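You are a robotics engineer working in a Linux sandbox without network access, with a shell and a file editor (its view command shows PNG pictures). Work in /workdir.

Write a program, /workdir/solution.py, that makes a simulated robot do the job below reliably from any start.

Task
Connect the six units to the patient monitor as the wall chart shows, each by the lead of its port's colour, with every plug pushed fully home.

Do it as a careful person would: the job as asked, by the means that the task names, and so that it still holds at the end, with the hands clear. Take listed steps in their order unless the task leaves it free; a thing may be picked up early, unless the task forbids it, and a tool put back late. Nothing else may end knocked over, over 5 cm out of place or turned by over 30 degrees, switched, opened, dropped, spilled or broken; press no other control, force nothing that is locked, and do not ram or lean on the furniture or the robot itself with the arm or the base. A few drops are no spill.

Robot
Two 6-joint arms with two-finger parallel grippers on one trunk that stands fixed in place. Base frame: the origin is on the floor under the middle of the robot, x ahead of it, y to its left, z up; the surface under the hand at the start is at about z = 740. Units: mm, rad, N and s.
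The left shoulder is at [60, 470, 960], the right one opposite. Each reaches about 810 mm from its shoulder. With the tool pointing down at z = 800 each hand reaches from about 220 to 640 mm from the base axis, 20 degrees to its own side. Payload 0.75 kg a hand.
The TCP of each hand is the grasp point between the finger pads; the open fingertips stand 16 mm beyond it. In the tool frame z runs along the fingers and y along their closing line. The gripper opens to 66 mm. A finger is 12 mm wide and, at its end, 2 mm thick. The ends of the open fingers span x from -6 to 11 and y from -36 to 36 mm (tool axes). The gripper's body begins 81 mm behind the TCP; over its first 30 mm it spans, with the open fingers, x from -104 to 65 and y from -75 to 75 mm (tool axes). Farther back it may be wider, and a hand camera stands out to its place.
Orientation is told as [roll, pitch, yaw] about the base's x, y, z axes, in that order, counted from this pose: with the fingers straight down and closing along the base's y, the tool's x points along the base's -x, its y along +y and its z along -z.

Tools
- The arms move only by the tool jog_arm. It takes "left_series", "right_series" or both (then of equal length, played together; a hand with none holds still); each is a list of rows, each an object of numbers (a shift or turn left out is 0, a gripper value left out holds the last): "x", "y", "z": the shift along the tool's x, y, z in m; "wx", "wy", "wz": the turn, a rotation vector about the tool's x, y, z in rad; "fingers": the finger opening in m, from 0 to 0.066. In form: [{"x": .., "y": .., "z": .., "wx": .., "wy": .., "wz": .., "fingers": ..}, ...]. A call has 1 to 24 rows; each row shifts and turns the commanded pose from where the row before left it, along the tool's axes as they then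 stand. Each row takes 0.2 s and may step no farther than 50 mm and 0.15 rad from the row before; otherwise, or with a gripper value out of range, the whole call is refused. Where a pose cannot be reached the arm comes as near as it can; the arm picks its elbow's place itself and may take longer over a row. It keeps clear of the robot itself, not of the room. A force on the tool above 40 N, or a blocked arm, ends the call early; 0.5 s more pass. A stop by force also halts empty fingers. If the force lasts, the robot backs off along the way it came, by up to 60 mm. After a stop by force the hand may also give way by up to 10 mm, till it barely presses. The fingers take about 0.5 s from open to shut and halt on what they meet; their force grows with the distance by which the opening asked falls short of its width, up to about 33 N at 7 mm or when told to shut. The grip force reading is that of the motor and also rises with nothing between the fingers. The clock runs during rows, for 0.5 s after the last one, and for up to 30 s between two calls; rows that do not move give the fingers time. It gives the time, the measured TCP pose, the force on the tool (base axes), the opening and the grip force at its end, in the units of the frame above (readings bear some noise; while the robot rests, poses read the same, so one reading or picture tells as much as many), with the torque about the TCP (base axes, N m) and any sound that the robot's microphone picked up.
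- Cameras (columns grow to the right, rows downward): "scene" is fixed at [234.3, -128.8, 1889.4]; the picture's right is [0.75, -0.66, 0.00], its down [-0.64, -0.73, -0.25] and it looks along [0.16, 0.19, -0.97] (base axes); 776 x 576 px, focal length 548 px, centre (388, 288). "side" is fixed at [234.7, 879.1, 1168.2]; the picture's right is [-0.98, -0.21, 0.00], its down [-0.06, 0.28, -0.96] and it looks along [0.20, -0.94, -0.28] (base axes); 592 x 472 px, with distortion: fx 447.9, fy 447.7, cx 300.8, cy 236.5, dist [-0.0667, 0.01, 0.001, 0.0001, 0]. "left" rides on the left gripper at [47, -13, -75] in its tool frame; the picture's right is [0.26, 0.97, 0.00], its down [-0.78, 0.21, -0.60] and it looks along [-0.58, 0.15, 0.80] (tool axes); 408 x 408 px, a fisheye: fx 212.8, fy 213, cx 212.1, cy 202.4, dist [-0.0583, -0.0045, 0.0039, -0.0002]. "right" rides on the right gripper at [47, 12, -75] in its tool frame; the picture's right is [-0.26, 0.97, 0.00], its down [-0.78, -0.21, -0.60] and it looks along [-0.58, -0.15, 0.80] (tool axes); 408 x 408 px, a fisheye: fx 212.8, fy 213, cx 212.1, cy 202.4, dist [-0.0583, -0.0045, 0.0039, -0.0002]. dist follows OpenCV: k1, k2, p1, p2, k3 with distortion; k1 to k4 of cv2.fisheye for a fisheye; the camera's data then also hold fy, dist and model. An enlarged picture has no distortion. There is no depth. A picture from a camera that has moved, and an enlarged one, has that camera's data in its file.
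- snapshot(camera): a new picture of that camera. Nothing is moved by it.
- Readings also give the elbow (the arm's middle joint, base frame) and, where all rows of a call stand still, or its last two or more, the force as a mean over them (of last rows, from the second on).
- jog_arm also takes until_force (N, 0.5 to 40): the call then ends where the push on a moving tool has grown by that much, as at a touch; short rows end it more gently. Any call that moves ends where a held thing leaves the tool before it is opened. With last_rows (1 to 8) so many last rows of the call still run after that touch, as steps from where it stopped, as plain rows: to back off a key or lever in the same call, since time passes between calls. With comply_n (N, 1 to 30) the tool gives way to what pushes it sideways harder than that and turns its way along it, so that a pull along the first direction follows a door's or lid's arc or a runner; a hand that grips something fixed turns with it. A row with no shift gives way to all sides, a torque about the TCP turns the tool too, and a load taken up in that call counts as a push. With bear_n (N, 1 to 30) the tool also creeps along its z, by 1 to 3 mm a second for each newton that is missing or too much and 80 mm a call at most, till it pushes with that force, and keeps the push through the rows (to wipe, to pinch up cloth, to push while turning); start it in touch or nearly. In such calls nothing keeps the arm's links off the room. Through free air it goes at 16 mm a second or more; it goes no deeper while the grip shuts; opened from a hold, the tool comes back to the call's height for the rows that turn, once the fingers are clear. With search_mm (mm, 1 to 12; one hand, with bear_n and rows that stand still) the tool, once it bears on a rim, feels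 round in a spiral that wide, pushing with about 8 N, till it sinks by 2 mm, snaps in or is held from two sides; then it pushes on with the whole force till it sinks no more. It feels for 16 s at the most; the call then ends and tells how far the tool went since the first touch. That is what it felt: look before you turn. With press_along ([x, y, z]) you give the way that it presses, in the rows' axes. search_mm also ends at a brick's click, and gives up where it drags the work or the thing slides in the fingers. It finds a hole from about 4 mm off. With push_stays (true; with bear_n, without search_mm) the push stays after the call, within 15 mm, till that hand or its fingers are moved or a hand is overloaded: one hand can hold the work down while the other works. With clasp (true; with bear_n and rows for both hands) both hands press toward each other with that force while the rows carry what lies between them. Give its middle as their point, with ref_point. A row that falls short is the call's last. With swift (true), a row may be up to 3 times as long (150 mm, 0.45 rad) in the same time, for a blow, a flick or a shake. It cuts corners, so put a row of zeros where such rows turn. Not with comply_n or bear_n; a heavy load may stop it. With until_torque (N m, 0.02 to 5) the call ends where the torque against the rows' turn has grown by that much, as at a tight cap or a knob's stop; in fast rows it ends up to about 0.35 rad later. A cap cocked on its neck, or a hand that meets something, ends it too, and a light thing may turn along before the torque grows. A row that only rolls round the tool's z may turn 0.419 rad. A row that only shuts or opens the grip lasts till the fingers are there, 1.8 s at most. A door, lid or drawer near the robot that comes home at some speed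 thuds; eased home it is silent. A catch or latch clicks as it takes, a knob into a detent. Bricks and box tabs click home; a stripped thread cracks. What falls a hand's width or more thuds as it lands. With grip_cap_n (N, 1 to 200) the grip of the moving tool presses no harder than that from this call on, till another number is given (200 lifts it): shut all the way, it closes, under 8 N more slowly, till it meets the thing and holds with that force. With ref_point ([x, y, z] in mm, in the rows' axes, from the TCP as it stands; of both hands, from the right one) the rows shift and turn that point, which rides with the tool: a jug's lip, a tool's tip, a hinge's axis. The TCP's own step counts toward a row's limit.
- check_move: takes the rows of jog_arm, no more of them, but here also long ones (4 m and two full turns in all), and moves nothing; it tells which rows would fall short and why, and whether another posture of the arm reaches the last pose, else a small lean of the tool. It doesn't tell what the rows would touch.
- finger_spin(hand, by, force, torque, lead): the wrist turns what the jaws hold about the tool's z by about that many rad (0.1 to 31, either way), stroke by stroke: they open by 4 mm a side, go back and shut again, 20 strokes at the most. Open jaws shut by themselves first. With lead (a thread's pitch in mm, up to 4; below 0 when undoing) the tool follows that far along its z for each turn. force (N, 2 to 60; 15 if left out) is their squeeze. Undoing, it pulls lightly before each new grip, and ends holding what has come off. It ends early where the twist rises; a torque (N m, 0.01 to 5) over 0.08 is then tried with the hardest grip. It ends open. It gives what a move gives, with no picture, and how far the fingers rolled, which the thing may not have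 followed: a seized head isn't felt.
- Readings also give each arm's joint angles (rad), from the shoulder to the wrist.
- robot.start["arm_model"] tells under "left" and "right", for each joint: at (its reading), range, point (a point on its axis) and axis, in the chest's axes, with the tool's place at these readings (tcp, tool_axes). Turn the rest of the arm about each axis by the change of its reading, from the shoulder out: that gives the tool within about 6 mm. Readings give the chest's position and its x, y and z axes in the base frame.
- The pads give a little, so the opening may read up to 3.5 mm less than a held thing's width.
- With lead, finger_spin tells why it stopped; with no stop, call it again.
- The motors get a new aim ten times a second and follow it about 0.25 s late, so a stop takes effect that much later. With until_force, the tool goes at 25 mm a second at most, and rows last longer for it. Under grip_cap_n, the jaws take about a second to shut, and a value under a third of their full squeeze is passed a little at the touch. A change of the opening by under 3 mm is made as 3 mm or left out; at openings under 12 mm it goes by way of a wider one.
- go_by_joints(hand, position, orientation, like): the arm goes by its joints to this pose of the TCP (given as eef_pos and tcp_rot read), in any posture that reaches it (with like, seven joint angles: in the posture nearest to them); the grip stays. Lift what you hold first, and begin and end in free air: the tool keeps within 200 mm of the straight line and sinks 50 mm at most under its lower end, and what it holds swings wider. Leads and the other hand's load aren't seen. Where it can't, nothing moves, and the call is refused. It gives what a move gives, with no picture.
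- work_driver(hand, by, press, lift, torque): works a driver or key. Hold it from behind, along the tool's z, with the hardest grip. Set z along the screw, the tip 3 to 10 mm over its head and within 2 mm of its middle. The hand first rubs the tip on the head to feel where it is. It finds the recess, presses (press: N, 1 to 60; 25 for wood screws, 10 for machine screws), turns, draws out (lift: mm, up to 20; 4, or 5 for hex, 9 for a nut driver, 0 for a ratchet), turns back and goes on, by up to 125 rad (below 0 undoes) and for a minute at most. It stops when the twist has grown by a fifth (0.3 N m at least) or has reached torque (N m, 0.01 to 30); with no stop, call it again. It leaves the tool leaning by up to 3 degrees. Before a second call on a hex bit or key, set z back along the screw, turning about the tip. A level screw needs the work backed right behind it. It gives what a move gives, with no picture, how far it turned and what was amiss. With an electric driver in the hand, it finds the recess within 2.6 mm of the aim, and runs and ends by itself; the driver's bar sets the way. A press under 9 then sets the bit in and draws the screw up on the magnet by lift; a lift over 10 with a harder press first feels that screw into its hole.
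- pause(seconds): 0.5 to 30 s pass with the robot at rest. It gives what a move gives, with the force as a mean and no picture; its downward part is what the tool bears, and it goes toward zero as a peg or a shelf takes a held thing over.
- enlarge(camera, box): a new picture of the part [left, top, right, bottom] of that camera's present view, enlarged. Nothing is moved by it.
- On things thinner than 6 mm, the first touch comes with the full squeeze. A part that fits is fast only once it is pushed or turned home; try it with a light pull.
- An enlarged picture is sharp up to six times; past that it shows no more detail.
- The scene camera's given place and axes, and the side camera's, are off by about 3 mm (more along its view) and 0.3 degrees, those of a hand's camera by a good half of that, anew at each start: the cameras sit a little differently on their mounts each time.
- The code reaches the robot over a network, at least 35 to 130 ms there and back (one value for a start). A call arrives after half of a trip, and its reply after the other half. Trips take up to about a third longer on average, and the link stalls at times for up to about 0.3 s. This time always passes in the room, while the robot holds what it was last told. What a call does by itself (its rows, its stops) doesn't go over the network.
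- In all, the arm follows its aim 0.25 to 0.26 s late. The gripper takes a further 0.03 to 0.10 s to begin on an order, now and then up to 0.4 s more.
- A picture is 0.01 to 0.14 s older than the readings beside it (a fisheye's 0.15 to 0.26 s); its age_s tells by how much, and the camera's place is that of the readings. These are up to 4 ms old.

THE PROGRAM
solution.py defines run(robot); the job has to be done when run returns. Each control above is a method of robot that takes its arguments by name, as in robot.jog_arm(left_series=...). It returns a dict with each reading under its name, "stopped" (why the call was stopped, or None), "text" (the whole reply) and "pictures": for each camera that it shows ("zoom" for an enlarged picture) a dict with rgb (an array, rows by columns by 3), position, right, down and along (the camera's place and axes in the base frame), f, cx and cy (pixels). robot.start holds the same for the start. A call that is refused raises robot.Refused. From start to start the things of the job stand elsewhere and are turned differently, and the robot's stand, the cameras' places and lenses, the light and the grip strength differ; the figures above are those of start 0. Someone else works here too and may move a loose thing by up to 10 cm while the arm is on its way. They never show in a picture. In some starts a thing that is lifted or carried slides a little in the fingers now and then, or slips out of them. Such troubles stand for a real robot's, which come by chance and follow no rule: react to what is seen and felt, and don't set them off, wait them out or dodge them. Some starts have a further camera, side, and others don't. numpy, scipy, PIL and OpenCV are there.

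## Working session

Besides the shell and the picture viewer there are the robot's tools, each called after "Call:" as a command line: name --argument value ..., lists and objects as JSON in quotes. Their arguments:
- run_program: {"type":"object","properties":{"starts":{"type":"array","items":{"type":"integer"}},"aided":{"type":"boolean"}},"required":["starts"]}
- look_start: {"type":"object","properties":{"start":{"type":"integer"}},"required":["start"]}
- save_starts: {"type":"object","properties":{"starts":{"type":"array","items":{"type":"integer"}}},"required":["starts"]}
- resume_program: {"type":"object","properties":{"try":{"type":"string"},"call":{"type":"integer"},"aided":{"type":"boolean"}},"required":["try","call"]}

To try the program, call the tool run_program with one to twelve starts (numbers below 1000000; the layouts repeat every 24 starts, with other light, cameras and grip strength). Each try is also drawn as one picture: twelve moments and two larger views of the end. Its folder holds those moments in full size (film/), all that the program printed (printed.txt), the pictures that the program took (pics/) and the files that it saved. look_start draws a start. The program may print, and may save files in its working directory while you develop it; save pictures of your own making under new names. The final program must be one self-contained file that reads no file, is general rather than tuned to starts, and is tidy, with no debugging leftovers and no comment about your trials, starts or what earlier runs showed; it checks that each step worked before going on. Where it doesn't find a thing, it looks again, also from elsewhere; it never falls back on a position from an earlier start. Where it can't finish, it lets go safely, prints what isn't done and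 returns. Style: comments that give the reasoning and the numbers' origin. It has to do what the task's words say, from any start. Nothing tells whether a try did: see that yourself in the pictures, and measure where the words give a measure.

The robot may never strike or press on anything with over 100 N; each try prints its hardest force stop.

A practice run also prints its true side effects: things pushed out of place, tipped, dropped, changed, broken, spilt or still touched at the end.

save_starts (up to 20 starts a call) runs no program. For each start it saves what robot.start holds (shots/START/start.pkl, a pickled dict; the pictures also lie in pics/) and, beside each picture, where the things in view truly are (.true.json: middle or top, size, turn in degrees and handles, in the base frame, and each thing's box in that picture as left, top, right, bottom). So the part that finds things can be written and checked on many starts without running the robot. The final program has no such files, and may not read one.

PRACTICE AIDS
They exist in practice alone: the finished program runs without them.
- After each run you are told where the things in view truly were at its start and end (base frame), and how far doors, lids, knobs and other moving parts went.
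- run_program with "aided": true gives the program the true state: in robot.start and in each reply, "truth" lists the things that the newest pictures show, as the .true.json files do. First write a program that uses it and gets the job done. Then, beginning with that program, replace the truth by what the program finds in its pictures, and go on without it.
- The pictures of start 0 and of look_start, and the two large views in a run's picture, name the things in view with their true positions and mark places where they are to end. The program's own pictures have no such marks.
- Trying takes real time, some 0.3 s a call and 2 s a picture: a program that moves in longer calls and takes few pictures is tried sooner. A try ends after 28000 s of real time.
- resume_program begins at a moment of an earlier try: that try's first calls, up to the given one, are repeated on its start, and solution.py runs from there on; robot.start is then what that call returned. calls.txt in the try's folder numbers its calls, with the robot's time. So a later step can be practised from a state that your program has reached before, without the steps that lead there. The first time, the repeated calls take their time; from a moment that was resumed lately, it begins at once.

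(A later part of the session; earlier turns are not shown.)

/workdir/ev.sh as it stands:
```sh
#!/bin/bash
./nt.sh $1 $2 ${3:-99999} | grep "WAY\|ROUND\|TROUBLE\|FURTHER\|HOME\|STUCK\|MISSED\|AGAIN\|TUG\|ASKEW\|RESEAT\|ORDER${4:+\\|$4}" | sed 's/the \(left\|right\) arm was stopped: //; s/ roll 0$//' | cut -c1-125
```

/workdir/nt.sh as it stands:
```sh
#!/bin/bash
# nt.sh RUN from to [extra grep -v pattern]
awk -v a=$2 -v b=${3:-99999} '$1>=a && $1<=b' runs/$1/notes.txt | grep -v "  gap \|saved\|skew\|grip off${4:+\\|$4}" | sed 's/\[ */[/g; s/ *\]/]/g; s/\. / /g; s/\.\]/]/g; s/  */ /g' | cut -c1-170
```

```bash
cd /workdir && sed -n 1,330p src/m7_job.py
```

```text
from m6_ways import *

# ---------------------------------------------------------------- the job
USUAL_ORDER = 'orange', 'yellow', 'blue', 'red', 'black', 'green'  # on each side, from the units towards the robot
AIMS = ((0, 0), (0, 0), (0, 1.5), (0, -1.5))  # mm off the port's middle, try by try
# A tip that has found its hole slides in by 4 mm before its catch resists; the green one by 8, a jack by 12.
FOUND = {'yellow': 6., 'red': 2., 'blue': 2., 'green': 4., 'black': 2., 'orange': 6.}


class Askew(Trouble):
    """The plug sits in the fingers so that it cannot go on."""


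def fuse(T, cov, fit):
    """The belief (T, cov) after a fit that started from it."""
    info, pull = fit.evidence()
    cov = np.linalg.inv(np.linalg.inv(cov) + info)
    return nudge(T, cov @ (pull + info @ offset(T, fit.pose))), cov


def close(A, B, shift, angle):
    d = offset(A, B)
    return norm(d[:3]) < shift and norm(d[3:]) < angle


def between_pads(held, opening):
    """The pads centre a plug and turn it along themselves. Shut to under 15 mm, they hold it by its broad faces."""
    axis = held[:3, 0]
    held = frame(turn(np.cross(axis, unit(axis * [1, 0, 1]))) @ held[:3, :3], held[:3, 3] * [1, 0, 1])
    return held if opening > 15 else rolled(squared(held, 0), -np.copysign(np.pi / 2, off_pads(held)))


def crowded(view, plug):
    """Whether something lies where the fingertips shut on a plug: things have sharp edges, shadows have not."""
    P = apply(level(plug), lattice(np.r_[-9:8], np.r_[-21:-11, 12:22], [-4]).reshape(17, 2, 10, 3))
    light = np.log(view.sample(view.project(P), cv2.blur(view.rgb, (3, 3))) + 15)
    steps = np.hypot(light[2:, :, 1:-1] - light[:-2, :, 1:-1], light[1:-1, :, 2:] - light[1:-1, :, :-2]).max(-1)
    steps *= crosses_box(apply(inv(plug), view.eye), apply(inv(plug), P[1:-1, :, 1:-1]), [0, 0, 0], BODY + 2) > 1
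    note('beside', np.sort(steps.ravel())[-10].round(2))  # DEV
    return (steps > .5).sum() >= 10


def crossing(fit, colour, ahead, aside):
    """How many mm2 of a cable of a colour are seen in a zone along a plug, at the height of its top."""
    P = apply(level(fit.pose), lattice(ahead, np.r_[-aside:aside + 1], [BODY[2]]).reshape(len(ahead), -1, 3))
    return fit.view.area(P, colour, .4)


class Job(Leads):
    def __init__(self, robot):
        super().__init__(robot)
        self.task = None    # (colour, device) of the plug in hand
        self.target = None  # the pose of the plug that is being gone for
        self.proud = set()  # plugs that are in, but stand off their plates
        self.strayed = {}   # for each lead, whether it lay far from its own side when its turn came
        self.on_top = set()  # the leads that have been laid over others
        self.covering = set()  # (upper, lower) of the long leads of which one is seen to lie on the other
        self.laid = {}      # by device: where the plug that is bound for it has just been laid down
        self.tugs = collections.Counter()

    def insist(self, step, *arguments):
        return any(self.attempt(step, *arguments) for _ in range(3))

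    def prepare(self):
        """Whether both arms could be calibrated on the monitor; the units are then looked for."""
        for arm in self.arms:
            self.insist(arm.command, PARK)
        if not all(self.insist(self.calibrate, arm) for arm in self.arms):
            return False
        for side in (-1, 1, -1, 1):
            self.attempt(self.find_units, side)
        self.colours = [colour for colour in COLOURS if colour in self.devices]
        save(self)  # DEV
        return True

    def back_up_devices(self):
        """Of the units on one side, those that stand farthest out go first, as they are in the way of the others."""
        for _ in range(2):
            if self.attempt(self.back_up_monitor):
                break
            self.attempt(self.find_device, 'blue', 'monitor')
        self.backed = self.devices['monitor']
        for colour in sorted(self.colours, key=lambda colour: (self.devices[colour][1, 3] * self.busy.side < 0,
                                                               -self.slack(colour))):
            note('slack', colour, '%.0f' % self.slack(colour))  # DEV
            if self.slack(colour) > 8:
                self.attempt(self.back_up, colour)

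    def find_leads(self):
        """Looks along the whole table. A cable that crosses a plug lies on it; one that crosses the strand behind a
        plug may pass under it, unless it has been laid there."""
        fits = {colour: [] for colour in COLOURS}
        for y in self.busy.side * np.array([440, 240, 0, -240, -440]):
            self.overlook(y)
            for colour in COLOURS:
                self.spot_plugs(colour, fits[colour])
        self.covering = {(upper, lower) for upper, lower in itertools.permutations(set(COLOURS) - set(SHORT), 2)
                         for fit in fits[lower] if crossing(fit, upper, np.r_[-13:14], 8) > 10
                         or upper in self.on_top and crossing(fit, upper, np.r_[-75:1], 16) > 25}
        if self.runs_into_unit('black'):
            self.draped.add('black')

    def draw_off(self, colour):
        """A loop that lies on top of a unit hangs across its port, and would catch on its corner."""
        save(self)  # DEV
        self.locate(colour)
        plug, way = self.way_off(colour)
        note('ROUND', colour, 'off', eul(plug).round(), way.arm.hand, np.round(way.grip), eul(way.spot)[[0, 1, 5]].round())  # DEV
        self.task = colour, 'monitor'
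        self.grasp(colour, self.hover(colour, plug, way), way)
        self.deliver(*self.task, way)
        self.on_top.add(colour)
        self.attempt(self.locate, colour)

    def lift_clear(self, colour, plugs):
        """A short lead that is linked with a long one would drag it across the table. Lifted, it sheds it."""
        save(self)  # DEV
        plug, way, path = self.way_aloft(colour, plugs)
        note('ROUND', colour, 'aloft', eul(plug).round(), way.arm.hand, np.round(way.grip), eul(way.spot)[[0, 1, 5]].round())  # DEV
        self.task = colour, 'monitor'
        self.grasp(colour, self.hover(colour, plug, way), way)
        way.arm.glide(raised(way.arm.pose, LIFT))
        way.arm.swing(path, stride=22, rest=3)
        self.set_down(*self.task, way)
        self.on_top.add(colour)
        self.strayed[colour] = False  # with the inner plug taken first, the other is not dragged
        self.attempt(self.locate, colour)

    def unlink(self):
        """Both short leads are looked at before either is moved, as one may come to lie across the other."""
        linked = {colour: self.linked_plugs(colour) for colour in SHORT if colour in set(self.colours) - self.on_top}
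        for colour in filter(linked.get, linked):
            self.lift_clear(colour, linked[colour])

    def sort_leads(self):
        """Puts the leads in the order that disturbs the others least: a lead drags the plugs that lie in its loop, and
        its cable comes to hang over those that lie between it and its ports. One that lies on another of its length
        would itself be dragged by that one.

        Else the short leads go first, as they end up inside the arcs of the long ones; then the side whose arm is
        farther from the monitor, as its plugs may have to be laid out for the other arm.
        """
        def within(corners, other):
            return sum(ramp(depth_in(corners, T), -25, 0) for T in self.loose[other]) if corners else 0

        harm, far_side = collections.Counter(), -np.sign(apply(self.bench, [-155, 0, 0])[1])
        for colour, other in itertools.permutations(self.colours, 2):
            length = 150 if colour in SHORT else 250  # of the lead, laid double
            loop = [apply(T, [x, 0, 0]) for T in self.loose[colour] for x in (0, -length)]
            harm[colour, other] += within(loop + self.arc(colour), other) + within(loop, other)
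            if (colour, other) in self.covering or colour in self.on_top and {colour, other} == set(SHORT):
                harm[other, colour] += 5
        note('harm', {a[:3] + '>' + b[:3]: round(float(h), 1) for (a, b), h in harm.items() if h})  # DEV
        usual = sorted(self.colours, key=lambda c: (c not in SHORT and self.side(c) != far_side, USUAL_ORDER.index(c)))
        self.colours = min(itertools.permutations(usual),
                           key=lambda order: round(sum(harm[pair] for pair in itertools.combinations(order, 2)), 1))
        note('ORDER', self.colours)  # DEV

    def hover(self, colour, plug, way):
        """Goes over a plug and gives its pose as seen from there; a look from straight above cannot tell its roll."""
        self.travel(way.arm, way.q, opening=way.grip.opening(plug))
        fit = fit_loose(way.arm.view(plug[:3, 3], 40), colour, plug, self.behind_seats)
        note('standoff', fit.hits, '%.2f' % fit.share, eul(inv(plug) @ fit.pose).round(1), eul(fit.pose).round())  # DEV
        if fit.share < .5 or fit.hits < 45:
            raise Trouble(f'the {colour} plug is no longer where it was')
        return fit

    def grasp(self, colour, fit, way):
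        def in_reach(plug):
            """At the end of its reach the hand cannot follow every tilt of a plug, and keeps to the one planned."""
            tool = grip.pose(plug, self.table)
            planned = forward(arm.hand, way.q) @ inv(tool) @ plug
            return plug if arm.follow(arm.q, [tool]) else frame(planned[:3, :3], plug[:3, 3])

        arm, grip = way.arm, way.grip
        plug, cov = fuse(fit.pose, spread(3, 3, 2, .1, .1, .1), fit)
        if crowded(fit.view, plug):
            grip = grip._replace(clear=max(grip.clear, OVER_CABLE))
        near = shifted(grip.pose(in_reach(plug), self.table), 14 * grip.leaning(plug)[:3, 2])
        arm.glide(near, rest=2, fingers=grip.opening(plug))
        fit = Fit(arm.view(plug[:3, 3], 26), plug, cov + spread(.7, .7, .7, .015, .015, .015), plug_model(colour))
        note('near', fit.hits, '%.2f' % fit.share, eul(inv(plug) @ fit.pose).round(1), eul(fit.pose).round(1))  # DEV
        self.shut_on(arm, colour, in_reach(fit.pose if fit.share > .5 else plug), grip)
        self.loose[colour] = [T for T in self.loose[colour] if norm((T - plug)[:3, 3]) > 15]

    def reach_down(self, arm, tool, snug=None):
        """Friction can take the hand 5 mm astray, so that a finger lands on the plug; it then comes down in steps. If
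        it still lands on something, that may be a plug close by, and the fingers go between the two, opened snugly."""
        def arrived():
            return arm.pose[2, 3] - tool[2, 3] < 5.5

        arm.creep(tool)
        if arrived():
            return close(arm.pose, tool, 1.3, .03) or arm.creep(tool)
        down = frame(turn([0, np.pi / 2, 0]), tool[:3, 3])
        for opening in (None, snug)[:1 + bool(snug)]:
            arm.relax()
            if opening:
                arm.glide(raised(tool, 30))
                arm.grip(opening)
            Push(arm, inv(tool) @ down, down).line_up((30, 24, 19, 15, 10, 5, 0))
            note('STEPWISE', opening, eul(inv(tool) @ arm.pose).round(1))  # DEV
            if arrived():
                return
        raise Trouble('something lies under the fingers')

    def shut_on(self, arm, colour, plug, grip):
        """The pads give by 1 to 1.4 mm; less means that a cable is pinched too, and the plug is taken higher up. A body
        that is taken over its corners may roll onto its faces."""
        self.reach_down(arm, grip.pose(plug, self.table), grip.width + 1)
        held = inv(arm.pose) @ plug
        arm.grip(0)
        note('shut', arm.opening, 'of %.1f' % grip.width, grip.clear)  # DEV
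        if arm.opening > grip.width - .85 and grip.clear < OVER_CABLE:
            arm.grip(grip.width + 5)
            return self.shut_on(arm, colour, plug, grip._replace(clear=OVER_CABLE))
        if not 11.5 < arm.opening < grip.width:
            raise Trouble(f'the fingers shut on {arm.opening:.0f} mm, not on the {colour} plug alone')
        arm.held = between_pads(held, arm.opening)

    def inspect(self, arm, colour):
        """Sees how the plug now sits in the fingers; gives whether that is much as it was."""
        view, before = arm.view(apply(arm.pose, arm.held[:3, 3]), 28), arm.held
        guess = between_pads(before, arm.opening)
        rolls = [0] if abs(np.sin(2 * off_pads(guess))) < .12 else np.radians([0, -12, 12, -24, 24, -36, 36])
        fit = max((fit_held(view, colour, rolled(guess, roll)) for roll in rolls), key=lambda fit: fit.share)
        note('in hand', fit.hits, '%.2f' % fit.share, eul(inv(arm.held) @ inv(view.tool) @ fit.pose).round(1), arm.opening)  # DEV
        if arm.opening < 11 or fit.share < .6:
            raise Trouble(f'the {colour} plug is not seen in the fingers')
        arm.held = inv(view.tool) @ fit.pose
        return close(before, arm.held, 3, .05)

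    def carry(self, arm, colour, options):
        """Takes the first of the options for carry_path that is free, and gives the last pose of it. The plug never
        sits quite as planned, so the way may come 3 mm closer to things than the plan did."""
        for option, leeway in itertools.product(options, (0, 3)):
            path = self.carry_path(arm, colour, arm.q, *option, leeway)
            if path:
                arm.swing(path, stride=30, rest=3)
                return option[2][-1]
        raise Askew(f'no free way for the {colour} plug')

    def let_go(self, arm):
        arm.relax()
        arm.grip(max(RELEASE_OPENING, min(arm.opening + 6, 40)))
        arm.held = None
        ways_out = [raised(along(arm.pose, 0, 0, -back), up) for back, up in ((25, 25), (45, 0), (0, 40))]
        free = self.free(arm, 0, [arm.q])
        arm.glide(max(ways_out, key=lambda T: bool(path := arm.follow(arm.q, [T])) and free(np.array(path)).all()), rest=2)

    def set_down(self, colour, name, way):
        """Sets a held plug on the way's spot. There it is let go, or the hand pivots on it: in a grip of 3 N it cannot
        spring away, yet the table keeps it level. If it has tipped up all the same, the hand would meet the monitor, so
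        the fingers open just enough for it to drop flat."""
        arm = way.arm
        held, goal, onward = self.landing(colour, arm.held, way.spot)
        arm.glide(self.carry(arm, colour, [(held, goal, onward)]) @ inv(held), rest=2)
        if not way.then:
            self.loose[colour].append(way.spot)
            self.laid = {name: way.spot}
            return self.let_go(arm)
        plug = upright([*(arm.pose @ held)[:2, 3], self.table + BODY[2]], yaw_of(arm.pose @ held))
        tool = way.then.pose(plug, self.table)
        tool = shifted(tool, plug[:3, 0] * (apply(arm.pose - tool, PAD) @ plug[:3, 0]))
        arm.grip(0, 3)
        arm.glide(raised(tool, 2))
        self.reach_down(arm, tool)
        arm.held = between_pads(inv(arm.pose) @ plug, arm.opening)
        note('pivoted', arm.opening, arm.reply[arm.hand + '_gripper_force'], eul(inv(tool) @ arm.pose).round(1))  # DEV
        arm.grip(0)
        self.inspect(arm, colour)
        if name == 'monitor' and (arm.pose @ arm.held)[2, 0] > .06:
            note('RESEAT')  # DEV
            arm.grip(way.then.width + 4)
            self.shut_on(arm, colour, plug, way.then)

    def tug(self, colour):
        """Draws a plug that cannot be found or grasped onto the open table by its cable. One that is not seen at all
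        is taken to lie beyond the stretch of cable that is farthest from the other end."""
        self.tugs[colour] += 1
        ends = self.seats(colour) + self.loose[colour] or [self.port(colour, colour)]
        plug = self.target
        strands = self.strands(colour, (ends[-1] if plug is None else plug)[:3, 3])
        if plug is None and strands:
            last = max(strands, key=lambda T: norm((T - ends[0])[:3, 3]) - T[0, 3])
            plug = shifted(last, 50 * unit((last - ends[0])[:3, 3] * [1, 1, 0]))
        strand, way = self.way_by_cable(colour, self.floor() if plug is None else plug, strands)
        note('TUG', colour, eul(plug).round(), eul(strand).round(), way.arm.hand, np.round(way.grip), eul(way.spot).round())  # DEV
        arm, move = way.arm, (way.spot - strand)[:3, 3]
        self.travel(arm, way.q, opening=22)
        for height in (20, 8):
            middle = raised(strand, 2.5 - BODY[2])[:3, 3]
            seen = [apply(inv(strand), T[:3, 3]) for T in find_shapes(arm.view(middle, 35), CABLE_SHAPE, colour, middle, 40, self.hidden)
                    if abs(T[:3, 0] @ strand[:3, 0]) > .8]
            if seen:
                strand = along(strand, 0, min(seen, key=norm)[1])
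            elif height == 20:
                raise Trouble(f'the {colour} cable is no longer where it was')
            arm.glide(raised(way.grip.pose(strand, self.table), height), rest=2)
        self.reach_down(arm, raised(way.grip.pose(strand, self.table), -1.5))
        arm.grip(0)
        note('cable', arm.opening)  # DEV
        held, goal, onward = self.landing(colour, inv(arm.pose) @ strand, shifted(strand, move))
        arm.glide(raised(arm.pose, LIFT))
        arm.glide(raised(self.carry(arm, colour, [(held, goal, onward)]) @ inv(held), 6), rest=2)
        self.let_go(arm)

    def sight_port(self, arm, colour, name):
        def covered(view, P):
            T = inv(view.tool @ arm.held)
            return self.behind_seats(view, P) | (crosses_box(apply(T, view.eye), apply(T, P), [0, 0, 0], BODY + 1) < 1)
        for side, up in ((0, 0), (18, 10), (0, 25), (-36, 0)):  # plug, finger or cable may hide the plate
            if side or up:
                arm.glide(raised(along(arm.pose, 0, arm.side * side), up), rest=3)
            view = arm.view(self.port(colour, name)[:3, 3], 60 if name == 'monitor' else 40)
            if self.sight(view, colour, name, 30, covered):
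                return
        raise Trouble(f'the {colour} port of the {label(name)} was not seen')

    def twist(self, push, line, side):
        """Rolls a push off its line as far as the arm is free to. A tip that turns in its socket slides in on half the
        force, as the friction then mostly acts against the turn."""
        free = self.free(push.arm, 0, opening=2 * BODY[1] + 6, leeway=3)
        for push.line in (rolled(line, side * angle) for angle in (.15, .08, 0)):
            path = push.arm.follow(push.arm.q, [push.pose(push.tip[0])])
            if path and free(np.array(path)).all():
                return

    def press(self, push, colour, name, daring=2):
        """Pushes a plug in, harder whenever it stalls, until it is home, the device gives way or the hand is about to
```

```bash
cd /workdir && sed -n 330,660p src/m7_job.py
```

```text
        """Pushes a plug in, harder whenever it stalls, until it is home, the device gives way or the hand is about to
        touch the monitor. Gives whether its tip found the hole. It snaps 2 mm before it is home."""
        # A unit that stands askew bears on the rail by one corner; a push towards that corner does not turn it, and
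        # one that slants past its corners would swing it round. From 20 N on it would rear up, so it is held down.
        light = name != 'monitor'
        skew = self.skew(name) * light
        slant = -HALF_WIDTH / DEPTH * np.sign(skew) * ramp(abs(skew), .02, .06)
        most = min(36, push.strongest(HALF_WIDTH / DEPTH) + daring) if light else 36
        note('skew %.1f most %.0f' % (np.degrees(skew), most))  # DEV
        arm, line, sides, force, length = push.arm, push.line, itertools.cycle((1, -1)), 2, 4
        monitor = [box(self.devices['monitor'], *MONITOR, 0)]
        while force < most and push.tip[0] < 100 and clearance(arm, arm.q, monitor, arm.opening)[0] > .5:
            last = arm.snapped
            if colour in ROUND and force > 10 and push.tip[0] > FOUND[colour] + 3 and not last:
                self.twist(push, line, next(sides))
            try:  # the lead for the next step presses too, and the robot stops at a reading of 40 N
                made = push.step(length if norm(arm.force) < 28 else .5, force, slant, light * max(0, force - 14) / 4)
            except Trouble:
                break
            if last or norm(arm.force) > 37 or norm(push.tip[1:]) > 6 and push.tip[0] > FOUND[colour] + 2:
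                break
            if arm.snapped:
                length = 2
            elif made < 1.2 and force > 2 and push.tip[0] < FOUND[colour] + (force > 15):
                return False
            elif made < 1.5:
                force, length = force + (5 if force < 15 else 3), 1.5
            else:
                length = 4 if force < 12 else 1.5
        return arm.snapped or push.tip[0] > FOUND[colour]

    def leave(self, push, colour, name):
        """Lets go of a plug in its port; a tip that went deeper than it is long has slid the device."""
        self.devices[name] = along(self.devices[name], max(0, push.tip[0] - TIP[colour] - 1.5))
        self.home.add((colour, name))
        (self.proud.discard if push.arm.snapped else self.proud.add)((colour, name))
        self.let_go(push.arm)

    def plug_in(self, arm, colour, name):
        for aim in AIMS:
            for _ in range(3):
                seat = self.carry(arm, colour, self.approaches(arm, arm.held, colour, name))
                if self.inspect(arm, colour):
                    break
            else:
                raise Askew(f'the {colour} plug keeps slipping')
            self.sight_port(arm, colour, name)
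            save(self)  # DEV
            nose = along(for_port(colour, arm.held), BODY[0] + TIP[colour])
            push = Push(arm, nose, rolled(along(self.port(colour, name), 0, *aim), roll_of(seat)))
            push.line_up((GAP, 19, 14, 10, 6, 2))
            entered = self.press(push, colour, name)
            note('HOME' if arm.snapped else 'STUCK' if entered else 'MISSED', colour, name, push.tip.round(1), 'roll %.0f' % np.degrees(roll_of(seat)))  # DEV
            if entered:  # pulling back now would drag the device along
                self.leave(push, colour, name)
                return arm.snapped or self.check(colour, name)
            arm.view(apply(arm.pose, arm.held[:3, 3]), 40)  # DEV
            push.withdraw(GAP)
        raise Trouble(f'the {colour} plug did not go into the {label(name)}')

    def check(self, colour, name):
        """Looks whether a plug sits against its plate. One that has not snapped in, or stands off in two looks, is
        pushed again; one whose colour is missing in two looks is no longer counted."""
        key, gone, off, pushes = (colour, name), 0, 0, 0
        for look in range(10):
            view = self.find_device(colour, name, (0, 60, -60)[look % 3])
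            seat = along(self.port(colour, name), -BODY[0])
            fit = fit_seated(view, colour, seat)
            gap = -offset(seat, fit.pose)[0]
            body = view.cover(apply(fit.pose, lattice((-12, -9, -6, -3), (-5, 0, 5), [0])), colour, .75).mean()
            note('CHECK', colour, name, fit.hits, '%.2f' % fit.share, eul(inv(seat) @ fit.pose).round(1), '%.2f' % body)  # DEV
            if fit.share < .55:
                gone += body < .3
                if gone == 2:
                    return self.home.discard(key)
            elif gap < (1.9 if pushes else 1.4) and (pushes or key not in self.proud):  # at its catch: 2.3 mm or more
                return self.proud.discard(key)
            elif pushes == 5:
                return
            elif (off := off + 1) > 1 or key in self.proud:
                self.proud.add(key)
                self.push_again(colour, name, fit, pushes)
                off, pushes = 0, pushes + 1

    def square_up(self, push, name):
        """Swings a unit by its plug, about the corner that bears on the rail, until it stands flush."""
        skew = self.skew(name)
        corner, steps = along(self.devices[name], DEPTH, -HALF_WIDTH * np.sign(skew)), int(abs(skew) / .05) + 1
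        swing = corner @ upright([0, 0, 0], -skew / steps) @ inv(corner)
        for _ in range(steps):
            push.line, self.devices[name] = swing @ push.line, swing @ self.devices[name]
            push.step(.5, 7)
        push.step(.5, 12)
        push.line = along(push.line, 0, push.tip[1])
        note('SQUARED %.1f' % np.degrees(skew))  # DEV

    def push_again(self, colour, name, fit, count):
        """The arm whose shoulder is nearer the port's axis pushes straighter; at the monitor the arms take turns, as
        each cocks the plug its own way. A hand that cannot lean with a rolled plug takes it over its corners."""
        self.task, roll = (colour, name), np.degrees(roll_of(fit.pose))
        square = min((0, 90, -90), key=lambda across: abs(roll + across)) if colour in ROUND else 0
        grips = [Grip(tilt, False, square - share * (roll + square), OVER_CABLE)
                 for share in (0, .5, 1) for tilt in (45, 52)]
        arms = sorted(self.arms, key=lambda arm: abs(apply(inv(level(fit.pose)), SHOULDER[arm.hand])[1]),
                      reverse=name == 'monitor' and count % 2 == 1)
        ways = [way for arm in arms for way, _ in self.grasps(fit.pose, grips, [arm])]
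        if not ways:
            raise Trouble(f'the {colour} plug in the {label(name)} cannot be reached')
        arm, grip = ways[0].arm, ways[0].grip
        self.travel(arm, ways[0].q, opening=grip.opening(fit.pose))
        plug = Fit(arm.view(fit.pose[:3, 3], 35), fit.pose, spread(1.5, 1.5, 1.5, .05, .01, .01), plug_model(colour, True)).pose
        arm.glide(shifted(grip.pose(plug, self.table), 12 * grip.leaning(plug)[:3, 2]), rest=2)
        self.shut_on(arm, colour, plug, grip)
        nose = along(arm.held, BODY[0] + TIP[colour])
        tip = arm.pose @ nose
        push = Push(arm, nose, along(tip, -offset(self.port(colour, name), tip)[0]))
        if name != 'monitor' and abs(self.skew(name)) > .02 and push.strongest(HALF_WIDTH / DEPTH) < 40:
            self.square_up(push, name)
        self.press(push, colour, name, 2 + 3 * count)
        note('AGAIN', colour[:3] + '/' + name[:3], 'home' if arm.snapped else 'stuck')  # DEV
        self.leave(push, colour, name)

    def pairs(self, colour, plugs):
        """(plug, device) in the order to be tried. A lead lies as a U and ends as one, so the left plug belongs in
        the left port. The monitor comes first, unless the lead has strayed: either way the other plug then trails on
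        the side of its own port, and the two strands never cross. A long lead keeps to that order even with the wrong
        plug, or its other plug would end up under its own cable."""
        outward = np.mean([self.outward(colour, T) for T in plugs])
        strayed = self.strayed.setdefault(colour, outward < (20 if colour in SHORT else 190))
        names = [name for name in ('monitor', colour)[::-1 if strayed else 1] if (colour, name) not in self.home]
        if len(plugs) == 2:
            a, b = plugs
            lies_as_u = norm((a - b)[:3, 3]) < 100 and a[:3, 0] @ b[:3, 0] > 0
            a_is_left = np.cross((a + b)[:3, 0], (a - b)[:3, 3])[2] > 0 if lies_as_u else a[1, 3] > b[1, 3]
            plugs = [a, b] if a_is_left == (self.devices[names[0]][1, 3] > self.devices[names[1]][1, 3]) else [b, a]
        if names[0] in self.laid:  # the plug that was begun with stays the right one, wherever the other has trailed
            spot = self.laid.pop(names[0])
            plugs = sorted(plugs, key=lambda T: norm((T - spot)[:3, 3]))
        return list(zip(2 * plugs, names) if colour in SHORT else zip(plugs, 2 * names[:1]))

    def way_down(self, arm, colour, name, pivot):
        arguments = colour, arm.pose @ arm.held, name, [(Way(arm, None, None), arm.held, arm.q)]
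        return pivot and self.way_by_pivot(*arguments) or self.way_by_release(*arguments)

    def lift(self, arm, colour, name, spot=None):
        """Lifts a plug over the cables that hang from the ports; less, if none is in its way and it is either bound
        for a spot on the table or the first of a short lead. A second jack goes higher, lest it spear a loop."""
        line = np.linspace(arm.pose, self.port(colour, name) if spot is None else spot, 30)
        crosses = any(depth_in(arc, T) > -10 for arc in self.arcs() for T in line)
        if spot is not None or colour in SHORT and not self.seats(colour):
            height = PORT_HEIGHT + 5 if crosses else LIFT
        else:
            height = PORT_HEIGHT + (35 if colour in SHORT else 5)
        arm.glide(raised(arm.pose, height))

    def deliver(self, colour, name, way):
        """Takes a plug that has just been grasped along its way. One that the cable twists in the fingers is set down
        and gripped anew."""
        arm = way.arm
        self.lift(arm, colour, name, way.spot)
        for _ in range(3):
            try:
                if way.spot is not None:
                    self.set_down(colour, name, way)
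                    if not way.then:
                        return
                    self.lift(arm, colour, name)
                return self.plug_in(arm, colour, name)
            except Askew:  # pivoting mends neither a slide nor a grip by the wrong faces
                way = self.way_down(arm, colour, name, apply(inv(arm.held), PAD)[0] < 4 and arm.opening > 15)
                note('ASKEW', way and eul(way.spot).round())  # DEV
                if not way:
                    break
        raise Trouble(f'the {colour} plug sits askew in the fingers')

    def make_ready(self, colour):
        """Finds a lead's unit and backs it up; first any on its side that has been drawn out, as that may bar it."""
        for other in self.colours:
            if other != colour and self.side(other) == self.side(colour) and self.slack(other) > 25:
                self.attempt(self.settle, other, other)
        if not self.attempt(self.settle, colour, colour) and (colour, colour) not in self.home:
            self.find_device(colour, colour)  # so long as it is seen, the plug itself can push it back

    def choose(self, colour, plug, name):
        """A way for a plug; one that leads to a far spot is chosen anew after a look at that place.

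        A long lead that has strayed was dragged by its loop, and may still be hooked round another. Taking one plug
        440 mm out draws the other through.
        """
        hooked = self.strayed[colour] and colour not in SHORT and not self.seats(colour)
        for looked in (False, True):
            way = hooked and self.way_by_pivot(colour, plug, name, beyond=440) or self.way(colour, plug, name)
            if looked or not way or way.spot is None or abs(way.spot[1, 3] - self.survey.eye[1]) < 150:
                return way
            self.overlook(apply(inv(self.floor()), way.spot[:3, 3])[1])

    def connect(self, colour):
        """Takes one of a lead's plugs to its port; or, where it cannot go there as it lies, to a better spot."""
        self.target = None
        self.make_ready(colour)
        pairs = self.pairs(colour, self.locate(colour))
        self.target = pairs[0][0]
        if self.under_cables(self.target[:3, 3], 15) and self.tugs[colour] < 2:  # the hand would lift that cable too
            return self.tug(colour)
        for plug, name in pairs:
            self.task = colour, name
            for _ in range(3):
                self.target, way = plug, self.choose(colour, plug, name)
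                if not way:
                    break
                note('WAY' if way.spot is None else 'ROUND', colour, name, eul(plug).round(), way.arm.hand, np.round(way.grip), '' if way.spot is None else eul(way.spot)[[0, 1, 5]].round(), 'pivot' * bool(way.then))  # DEV
                fit = self.hover(colour, plug, way)
                crossed = any(crossing(fit, other, np.r_[-14:24], 9) > 50 for other, _ in self.home if other != colour)
                if crossed and self.tugs[colour] < 2:
                    note('CROSSED')  # DEV
                    return self.tug(colour)
                if close(plug, fit.pose, 10, .17):
                    self.grasp(colour, fit, way)
                    return self.deliver(colour, name, way)
                plug = fit.pose
        self.target = pairs[0][0]
        raise Trouble(f'the {colour} plug lies out of reach')

    def recover(self):
        """Frees the hand after trouble: a plug that is still held is laid on the open table."""
        arm = self.busy or self.arms[0]
        arm.relax()
        if arm.held is not None and arm.opening > 11:
            colour, name = self.task
            tip = apply(inv(self.port(colour, name)) @ arm.pose @ arm.held, [BODY[0] + TIP[colour], 0, 0])
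            if tip[0] > FOUND[colour] + 2 and norm(tip[1:]) < 8:
                self.home.add(self.task)
                self.proud.add(self.task)
                self.let_go(arm)
                return self.check(colour, name)
            arm.grip(0)
            way = self.way_down(arm, colour, name, False) or next((
                Way(arm, None, None, spot) for spot, _ in self.spots(colour, arm.pose @ arm.held, name)
                if self.carry_path(arm, colour, arm.q, *self.landing(colour, arm.held, spot), 3)), None)
            if way:
                return self.set_down(colour, name, way)
        if arm.pose[2, 3] < self.table + 60 or arm.opening < 20:
            self.let_go(arm)

    def attempt(self, step, *arguments):
        """Whether a step went through; if not, the hand is freed."""
        try:
            step(*arguments)
            return True
        except Trouble as trouble:
            trouble_seen(self, trouble)  # DEV
        for _ in range(3):
            try:
                self.recover()
                break
            except Trouble as further:
                note('FURTHER', further)  # DEV
        return False

    def take_stock(self, colour):
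        """A lead that does not go straight in may have dragged others, and with them what they are plugged into."""
        for other in sorted(self.colours, key=lambda other: -self.busy.side * self.devices[other][1, 3]):
            if (other, other) in self.home and other != colour:
                self.attempt(self.find_device, other, other)
        self.attempt(self.settle, colour, 'monitor')

    def connect_lead(self, colour):
        """Two troubles in a row mean that the plug lies badly, so it is then drawn elsewhere by its cable."""
        troubles, self.laid = 0, {}
        for _ in range(9):
            before = len(self.seats(colour))
            if before == 2:
                return
            save(self)  # DEV
            troubles = 0 if self.attempt(self.connect, colour) else troubles + 1
            self.rounds[colour] = (self.rounds[colour] + 1) * (len(self.seats(colour)) == before)
            if troubles >= 2 and len(self.seats(colour)) < 2:
                save(self)  # DEV
                self.attempt(self.tug, colour)
            if troubles or len(self.seats(colour)) == before and self.home:
                self.take_stock(colour)

    def connect_all(self):
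        """A lead may catch on one that is in already, so at the end every plug is looked at once more."""
        for _ in range(3):
            for colour in self.colours:
                self.connect_lead(colour)
            save(self)  # DEV
            self.attempt(self.settle, 'blue', 'monitor')
            for key in sorted(self.home, key=lambda key: -self.busy.side * self.port(*key)[1, 3]):
                self.attempt(self.check, *key)
            if len(self.home - self.proud) == 2 * len(self.colours):
                return

    def finish(self):
        for arm in sorted(self.arms, key=lambda arm: arm is not self.busy):
            if arm.held is not None:
                self.attempt(self.let_go, arm)
            self.insist(self.travel, arm, PARK)
        for colour in COLOURS:
            for name in ('monitor', colour):
                if (colour, name) not in self.home - self.proud:
                    print(f'Not done: the {colour} lead is not home in the {label(name)}.')


def run(robot):
    job = Job(robot)
    if job.prepare():
        job.insist(job.find_leads)
        for colour in sorted(job.draped.intersection(job.colours)):
            job.insist(job.draw_off, colour)
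        job.insist(job.unlink)
        job.back_up_devices()
        if job.on_top:
            job.insist(job.find_leads)
        job.sort_leads()
        job.connect_all()
    job.finish()
```

```bash
cd /workdir && cat pv.py; ./nt.sh 049_start206 155 170; ./nt.sh 049_start214 175 190; sed -n 160,167p runs/049_start206/calls.txt | cut -c1-250; sed -n 180,186p runs/049_start214/calls.txt | cut -c1-250; python3 pv.py 3 500 "049_start198:[83]" "049_start157:[84]" "049_start161:[92]" "049_start222:[81]" "049_start206:[163,165]"
```

```text
"""pv.py cols width RUN:[calls] ...: the pictures taken at (or last before) these calls"""
from rec import *
ims=[]
for a in sys.argv[3:]:
    run,cs=a.split(':');R=Rec(run);have=[i+R.base for i,(n,k,r) in enumerate(R.log) if n in('snapshot','enlarge') and k['camera'] in SHOULDER]
    for c in eval(cs):
        for n in ([h for h in have if c[0]<=h<=c[1]] if isinstance(c,tuple) else [max(h for h in have if h<=c)]):
            ims.append(draw(R.view(n),None,'%s %d'%(run[4:],n),int(sys.argv[2])))
mont(ims,int(sys.argv[1]),'v/a.png')
159 ROUND twin at red [6.7 18.7 -3.2]
159 ROUND [0 0 12 6]
162 standoff 69 0.90 [-0.4 -0.7 1.4 23.9 -18.7 -2.8] [248 395 749 25 -16 89]
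162 beside 0.48
164 near 22 0.19 [-0 -0.1 -2.1 -0.1 0.9 -0.1] [247.3 395.3 747.1 24.3 -15 89.1]
166 TROUBLE the left arm was stopped: stopped (left hand): the force on the tool passed its limit at 47 N (the readings are from after the stop); the commanded pose is no
177 fit red 58 0.95 [260, 372, 745, -6, -3, 140]
177 fit red 28 0.46 [274, 353, 742, 60, 19, -52]
178 fit red 30 0.31 [244, 373, 763, 78, 25, 178]
178 fit red 31 0.00 [369, 302, 745, 0, -2, -48]
178 ROUND twin at red [12.7 17.4 3.3]
178 ROUND [45 0 0 1]
182 standoff 103 0.74 [5.3 -3.3 3.9 5.4 2 2.1] [258 378 749 -1 -1 142]
182 beside 0.5
184 near 44 0.52 [0.1 0.2 0.3 -0 0 -0.3] [257.5 377.6 749.6 -0.7 -0.8 142]
185 TROUBLE the left arm was stopped: stopped (left hand): the force on the tool passed its limit at 40 N (the readings are from after the stop); the commanded pose is no
160 341.6 s jog_arm
161 346.4 s jog_arm
162 346.5 s enlarge
163 350.5 s jog_arm
164 350.7 s enlarge
165 351.6 s go_by_joints
166 352.6 s go_by_joints
167 353.5 s go_by_joints
180 405.2 s jog_arm
181 407.7 s jog_arm
182 407.9 s enlarge
183 410.9 s jog_arm
184 411.1 s enlarge
185 412.4 s go_by_joints
186 413.2 s go_by_joints
```

View /workdir/v/a.png

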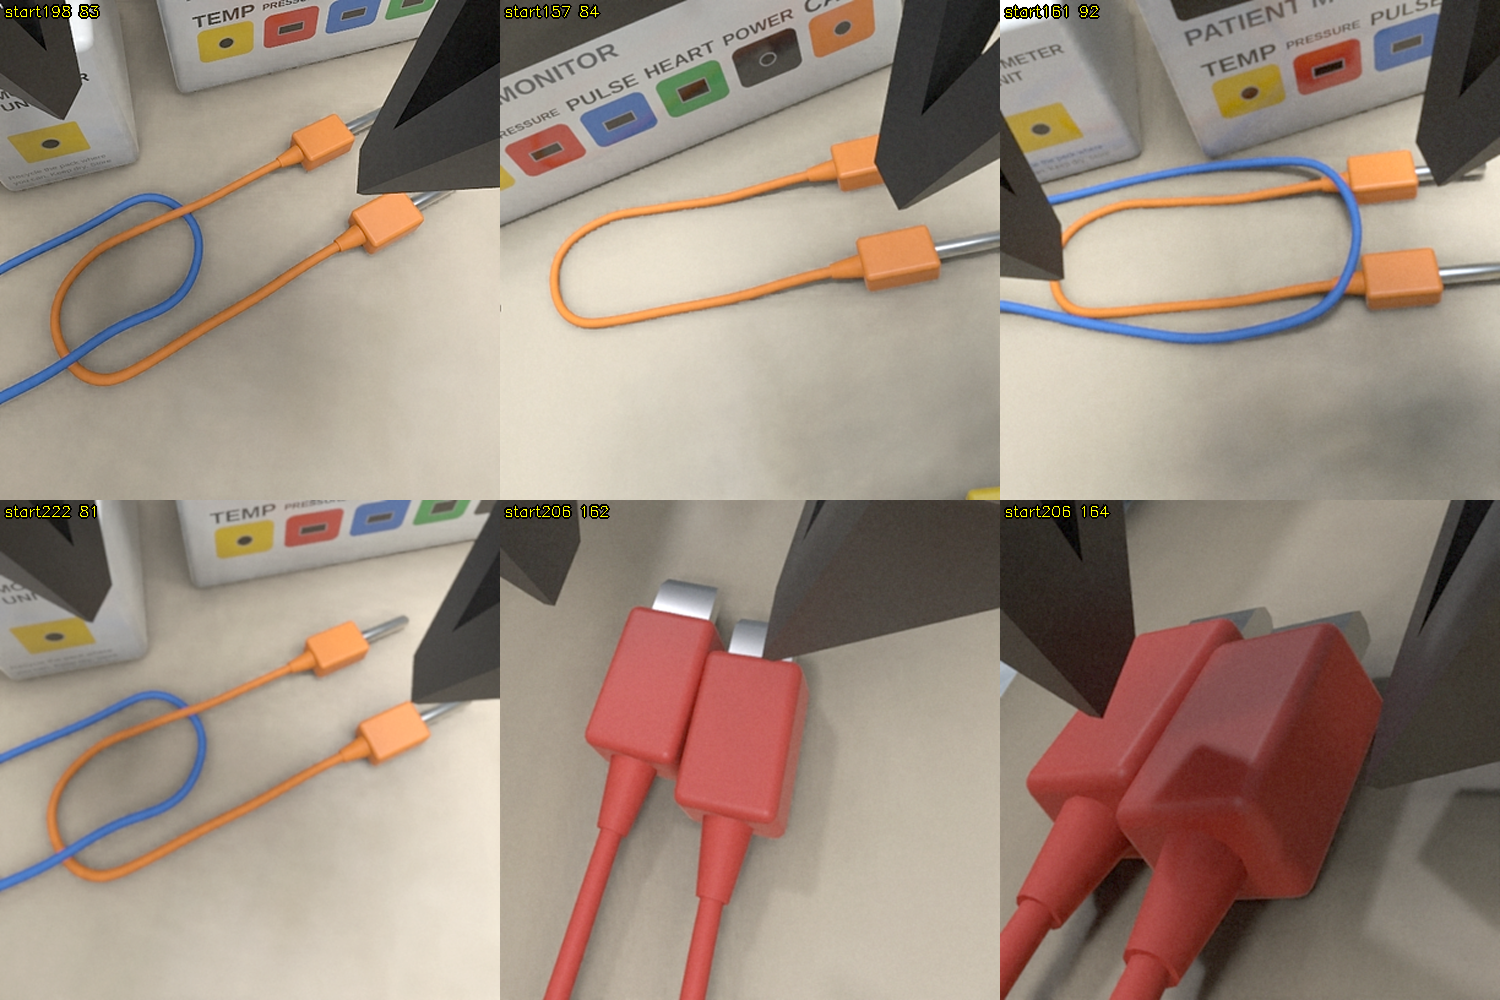

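```bash
cd /workdir && cat tab.py; python3 tab.py 40; ./ev.sh 047_start209 0
```

```text
import glob,re,sys,collections
rows=collections.defaultdict(list)
for d in sorted(glob.glob('runs/*')):
    r,s=d[5:].split('_start');s=int(s)
    if int(r)<int(sys.argv[1]) or r in sys.argv[2:]: continue
    try: p=open(d+'/printed.txt').read();n=open(d+'/notes.txt').read()
    except: continue
    m=re.search(r'home (\d+) (.*)',p);c=re.search(r'calls (\d+)',p)
    if m: rows[s%24].append('%s:%s%s t%d c%s'%(r[1:],m.group(1),'' if m.group(2)=='set()' else 'p',n.count('TROUBLE'),c.group(1)))
for k in sorted(rows): print(k,' | '.join(rows[k]))
0 41:12 t0 c685 | 43:12 t0 c715
1 42:12 t1 c684
2 41:12p t10 c1299 | 43:9 t14 c1158 | 46:12 t3 c1012 | 46:12 t2 c912 | 47:12 t2 c901
3 41:12 t2 c852 | 43:12 t0 c760 | 46:12 t0 c756
4 41:12 t0 c683
6 41:12p t8 c1129 | 42:12 t0 c855 | 43:12 t3 c917 | 46:12 t7 c1182 | 47:12 t7 c1351 | 47:10 t18 c1397
7 41:12 t1 c733
8 41:12 t0 c658
9 40:5 t8 c811 | 41:12 t6 c1029 | 43:12 t5 c1003 | 46:12 t8 c1543 | 47:9 t18 c1605
10 42:12 t0 c793
11 40:12 t5 c813 | 42:12 t0 c719
12 40:12 t2 c785 | 42:12 t2 c800
13 41:12 t3 c822 | 43:11 t5 c1831 | 46:12 t4 c1076 | 47:12 t1 c808
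14 40:12 t2 c786 | 42:11 t14 c1097 | 43:12 t3 c1054 | 46:12 t1 c765 | 47:12 t1 c750
15 40:12 t1 c1086 | 42:12 t0 c727 | 46:10 t14 c1183 | 47:12 t0 c859 | 47:12 t1 c939
16 40:12 t1 c697 | 42:12 t0 c686
17 40:5 t8 c676 | 41:12 t6 c1185 | 43:12 t3 c1129 | 46:12 t2 c979 | 47:12 t10 c1414
18 41:12 t0 c701
19 40:12 t5 c904 | 42:12 t2 c1083 | 43:12 t5 c1046
20 40:12 t1 c738 | 42:12 t0 c692
21 40:12 t0 c654 | 42:12p t0 c1038 | 43:12 t0 c750
22 40:12 t3 c871 | 42:6 t14 c719 | 43:11p t14 c1336 | 46:12 t0 c782 | 46:12 t1 c1011 | 47:11p t18 c1678
23 40:8 t2 c1109 | 41:12 t6 c1173 | 43:6 t14 c918 | 46:10 t14 c1313 | 47:12 t14 c1372 | 47:12 t0 c905
72 ROUND green off [358 -581 745 -2 0 -125] right [20 1 0 6] [268 -580 -85]
227 ORDER ('orange', 'yellow', 'blue', 'red', 'green', 'black')
232 ROUND orange orange [418 -62 742 0 1 -103] right [0 0 0 6] [386 -89 -103] pivot
276 HOME orange orange [32.1 -0.2 -1.7]
284 WAY orange monitor [459 -223 746 2 0 40] right [45 0 0 1] 
313 HOME orange monitor [31 0.1 -0.6]
326 WAY yellow yellow [279 -164 744 2 -1 109] right [45 0 0 1] 
352 STUCK yellow yellow [20.3 2.1 -2.1] roll 30
371 AGAIN yel/yel home
385 ROUND yellow monitor [463 -20 744 -1 -0 -50] right [30 0 20 6] [487 -83 -30] pivot
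424 HOME yellow monitor [30.8 0.8 -0.3]
449 ROUND blue blue [450 -56 749 -87 17 -42] right [0 1 90 6] [349 -167 -62] 
453 ROUND blue blue [448 -57 743 -90 6 -43] left [30 0 78 6] [415 -84 -43] 
457 ROUND blue blue [451 -59 744 86 -17 -46] left [20 0 -90 6] [388 -83 -46] 
459 ROUND blue blue [382 -5 743 100 -19 -44] left [20 0 -90 6] [350 -32 -64] 
461 TROUBLE the blue plug is no longer where it was
491 ROUND blue blue [451 -60 744 87 -8 -46] right [30 0 -78 6] [468 119 14] 
504 TROUBLE something lies under the fingers
523 TUG blue [451 -60 744 87 -8 -46] [424 -26 745 0 0 110] right [20 0 0 2] [359 -80 745 0 0 110]
552 ROUND blue blue [451 -46 745 -2 -1 -39] left [20 0 0 6] [398 350 81] pivot
561 TROUBLE stopped in row 6 (left hand): the held thing left the tool; the commanded pose is now the measured one
581 TUG blue [451 -46 745 -2 -1 -39] [400 -14 745 0 0 -20] left [20 0 0 2] [337 -49 745 0 0 -20]
608 ROUND blue blue [394 -86 744 -3 -1 -34] left [20 0 0 6] [344 341 86] pivot
616 TROUBLE stopped in row 7 (left hand): the held thing left the tool; the commanded pose is now the measured one
635 TUG blue [394 -86 744 -3 -1 -34] [351 -60 745 0 0 160] right [20 0 0 2] [336 2 745 0 0 160]
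664 ROUND blue blue [380 -25 746 -3 -2 -33] left [20 0 0 6] [384 337 67] pivot
698 HOME blue blue [11.6 0.4 -0.7]
707 ROUND blue monitor [358 54 743 -5 -23 -116] left [20 0 0 6] [353 -6 -96] 
711 ROUND blue monitor [356 50 744 -0 -3 -119] left [45 0 0 6] [464 -81 -59] 
736 ROUND blue monitor [464 -76 745 -2 2 -68] right [30 0 12 6] [464 -76 -28] pivot
769 HOME blue monitor [10.1 0.6 -0.7]
778 ROUND red monitor [498 363 744 -0 1 63] left [20 0 0 6] [369 -47 -57] 
807 ROUND red monitor [370 -45 745 1 0 -67] right [20 0 0 6] [335 -102 -67] pivot
842 HOME red monitor [10.1 0.5 -0.2]
851 WAY red red [426 312 745 -0 -0 72] left [25 0 0 1] 
875 HOME red red [10.9 2.9 -1]
885 ROUND green monitor [265 -583 746 -1 -1 -92] right [30 0 -12 6] [298 -550 -72] pivot
920 HOME green monitor [14.4 0.3 -0.6]
933 TROUBLE the green plug lies out of reach
953 TROUBLE the green plug lies out of reach
968 TUG green [495 -386 743 0 -5 -93] [443 -120 745 0 0 40] right [20 0 0 2] [405 -97 745 0 0 40]
1000 TROUBLE the green plug lies out of reach
1015 TUG green [496 -386 743 79 3 -88] [445 -125 745 0 0 40] right [20 0 0 2] [407 -102 745 0 0 40]
1045 TROUBLE the green plug lies out of reach
1060 TUG green [494 -386 744 7 -0 -90] [446 -125 745 0 0 40] right [20 0 0 2] [403 -161 745 0 0 40]
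1090 TROUBLE the green plug lies out of reach
1105 TUG green [496 -386 742 76 2 -87] [402 -305 745 0 0 0] right [20 0 0 2] [346 -259 745 0 0 0]
1136 ROUND green green [430 -362 740 91 9 -88] right [30 0 -78 6] [322 -231 -108] 
1169 ROUND green green [336 -233 743 93 10 -105] right [20 1 -90 6] [330 -293 -105] 
1198 ROUND green green [329 -292 743 90 9 -122] right [20 1 -90 6] [443 -363 -62] 
1206 TROUBLE out of reach
1230 WAY black monitor [395 -446 747 -2 -1 -99] right [45 0 0 1] 
1256 HOME black monitor [13.6 -1.7 -0.6]
1265 WAY black black [354 -423 747 -0 1 -78] right [25 0 0 1] 
1290 HOME black black [11.4 -0.5 -0.7] roll 15
1321 AGAIN gre/mon stuck
1345 WAY green green [407 -450 745 -2 7 -64] right [25 0 0 1] 
1374 HOME green green [16.7 0.1 -1.5]
```

```bash
cd /workdir && sed -n 250,298p src/m6_ways.py; cat exp/e11.py; cat mo.py
```

```text
        look it is held so high that the camera sees the plate below it, and a little aside, as its cable is.
        With a round tip, the hand may lean towards its shoulder, and so reach 100 mm farther across."""
        held = for_port(colour, held)
        reach, eye = BODY[0] + TIP[colour], apply(inv(held), arm.mount[:3, 3])
        rise = PLATE[1] / 2 + 5 + BODY[2] + (eye[2] + BODY[2]) * (BODY[0] + reach + GAP) / max(40, -eye[0] - BODY[0])
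        for roll in np.radians((0, 15, 30, 45) if colour in ROUND else [0]):
            port = rolled(self.port(colour, name), -arm.side * roll)
            yield (held, along(port, -reach - GAP, -6 * np.sign(eye[1]), min(rise, 95)),
                   [along(port, -reach - GAP), along(port, -BODY[0])])

    def landing(self, colour, held, spot):
        """For carry_path: the poses that set a plug down on a spot, with plug and fingertips just off the table.
        A keyed plug that is held by its broad faces is leant over, as it falls flat from 36 degrees on; to either
        side by turns, since its cable's twist may be against it."""
        lean = .8 * (-1) ** self.rounds[colour] * (colour not in ROUND)
        carried = squared(held, .4) if abs(off_pads(held)) < 1 else rolled(squared(held, 0), lean)
        tool = spot @ inv(carried)
        lowest = min(underside(tool @ held), apply(tool, fingertips(RELEASE_OPENING))[:, 2].min())
        spot = raised(spot, self.table + 1.5 - lowest)
        return carried, raised(spot, LIFT), [spot]

    def ways_in(self, colour, plug, name, arms, leans=2):
        """(cost, way) for the ways that take a plug to a port in one go."""
        for way, held in self.grasps(plug, plugging_grips(colour, plug, name), arms):
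            for lean, approach in zip(range(leans), self.approaches(way.arm, held, colour, name)):
                path = self.carry_path(way.arm, colour, way.q, *approach)
                if path:
                    # Short ways are best, a square grip, and a well bent wrist at both ends, where it must be exact.
                    yield (np.abs(np.diff([way.q] + path, axis=0)).sum() + 15 * max(0, .45 - abs(way.q[4]))
                           + 25 * max(0, .45 - abs(path[-1][4])) - .05 * way.grip.tilt + 2 * (way.q[4] < 0) + 3 * lean
                           + 5 * acrosses(colour, plug, True).index(way.grip.across)), way
                    break

    def spots(self, colour, plug, name):
        """Places on the open table for a plug, bare and near ones first; with each, where the plug would come to rest
        if it were let go, or None if it would spring round.

        A lead is a springy U. It turns its plug by 0.3 degrees for each mm that the plug is moved aside, or back along
        the U, until it trails behind it. It takes back nearly all of any other turn, and a quarter of the way.
        """
        floor, port, heading = self.floor(), self.port(colour, name)[:3, 3], self.heading(colour, plug)
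        x, y, _ = np.clip(apply(inv(floor), plug[:3, 3]), [-230, -480, 0], [-40, 480, 0])
        spots = [floor @ upright([x + dx, y + dy, 0], heading + yaw)
                 for dx, dy, yaw in lattice(np.r_[-150:121:30], np.r_[-570:571:30], np.radians(np.r_[-180:180:20]))
                 if -231 < x + dx < -39 and abs(y + dy) < 481 and abs(wrap(heading + yaw)) < 2]
        for seat in self.seats(colour):  # the lead is known to span its two ports, and to reach to where it is
            span = max(190, norm(seat[:3, 3] - port), norm((seat - plug)[:3, 3]) + 5)
            spots = [T for T in spots if norm((T - seat)[:3, 3]) < span]
        moves = np.array([(T - plug)[:3, 3] * [1, 1, 0] for T in spots])
def main(robot):
    fresh=robot.start['time']<1
    B=Job(robot) if fresh else again(robot)
    B.proud=getattr(B,'proud',set());B.colours=getattr(B,'sequence',None) or B.colours
    try:
        if fresh: B.prepare()
        if B.survey is None: B.insist(B.find_leads);B.todo=True
        if getattr(B,'todo',0):
            for c in sorted(B.draped): B.insist(B.draw_off,c)
            B.insist(B.unlink)
            B.back_up_devices();B.on_top and B.insist(B.find_leads);note("covering",B.covering);B.sort_leads();B.todo=False
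        B.connect_all()
        for y in (300,0,-300)[::int(B.busy.side)]: B.overlook(y)
        B.finish()
    except Abort: pass
    finally: print('home',len(B.home),B.proud)
"""mo.py k "RUN:(from,to)" ...: mosaic plan (bench frame) of all hand pictures between calls"""
from rec import *
def mosaic(R,a,b,k=1.3,ys=(540,-540),xs=(60,-320)):
    B=R.at(b);F=B.floor()
    y,x=np.meshgrid(np.arange(ys[0],ys[1],-1/k),np.arange(xs[0],xs[1],-1/k));P=apply(F,np.stack([x,y,-3+0*x],-1))
    out=np.zeros(P.shape);best=np.zeros(P.shape[:2])
    for n in range(a,b+1):
        m,kw,r=R.log[n]
        if m not in('snapshot','enlarge'): continue
        v=R.view(n);uv=v.project(P)
        du=np.gradient(uv,axis=0);dv=np.gradient(uv,axis=1);res=np.abs(du[...,0]*dv[...,1]-du[...,1]*dv[...,0])
        res*=v.inside(uv)*~v.behind_fingers(uv)
        use=res>best;out[use]=v.sample(uv,v.rgb)[use];best[use]=res[use]
    im=(255*np.clip(out[:,:,::-1]/np.percentile(out,97),0,1)**.8).astype(np.uint8)
    cv2.putText(im,'%s %d-%d'%(R.dir[-12:],a,b),(4,14),0,.5,(0,0,0),3);cv2.putText(im,'%s %d-%d'%(R.dir[-12:],a,b),(4,14),0,.5,(0,255,255),1);return im
def first(R):
    s=[i for i,(n,k,r) in enumerate(R.log) if n=='snapshot'];e=s[4]
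    while R.log[e+1][0]=='enlarge': e+=1
    return s[0],e
if __name__=='__main__':
    ims=[];k=float(sys.argv[1]);cols=int(sys.argv[2])
    for a in sys.argv[3:]:
        run,cs=a.split(':');R=Rec(run)
        for c in eval(cs) if cs else [first(R)]:
            ims.append(mosaic(R,c[0],c[1],k,*([(c[2]+250,c[2]-250)] if len(c)>2 else [])))
    mont(ims,cols,'v/a.png')
```

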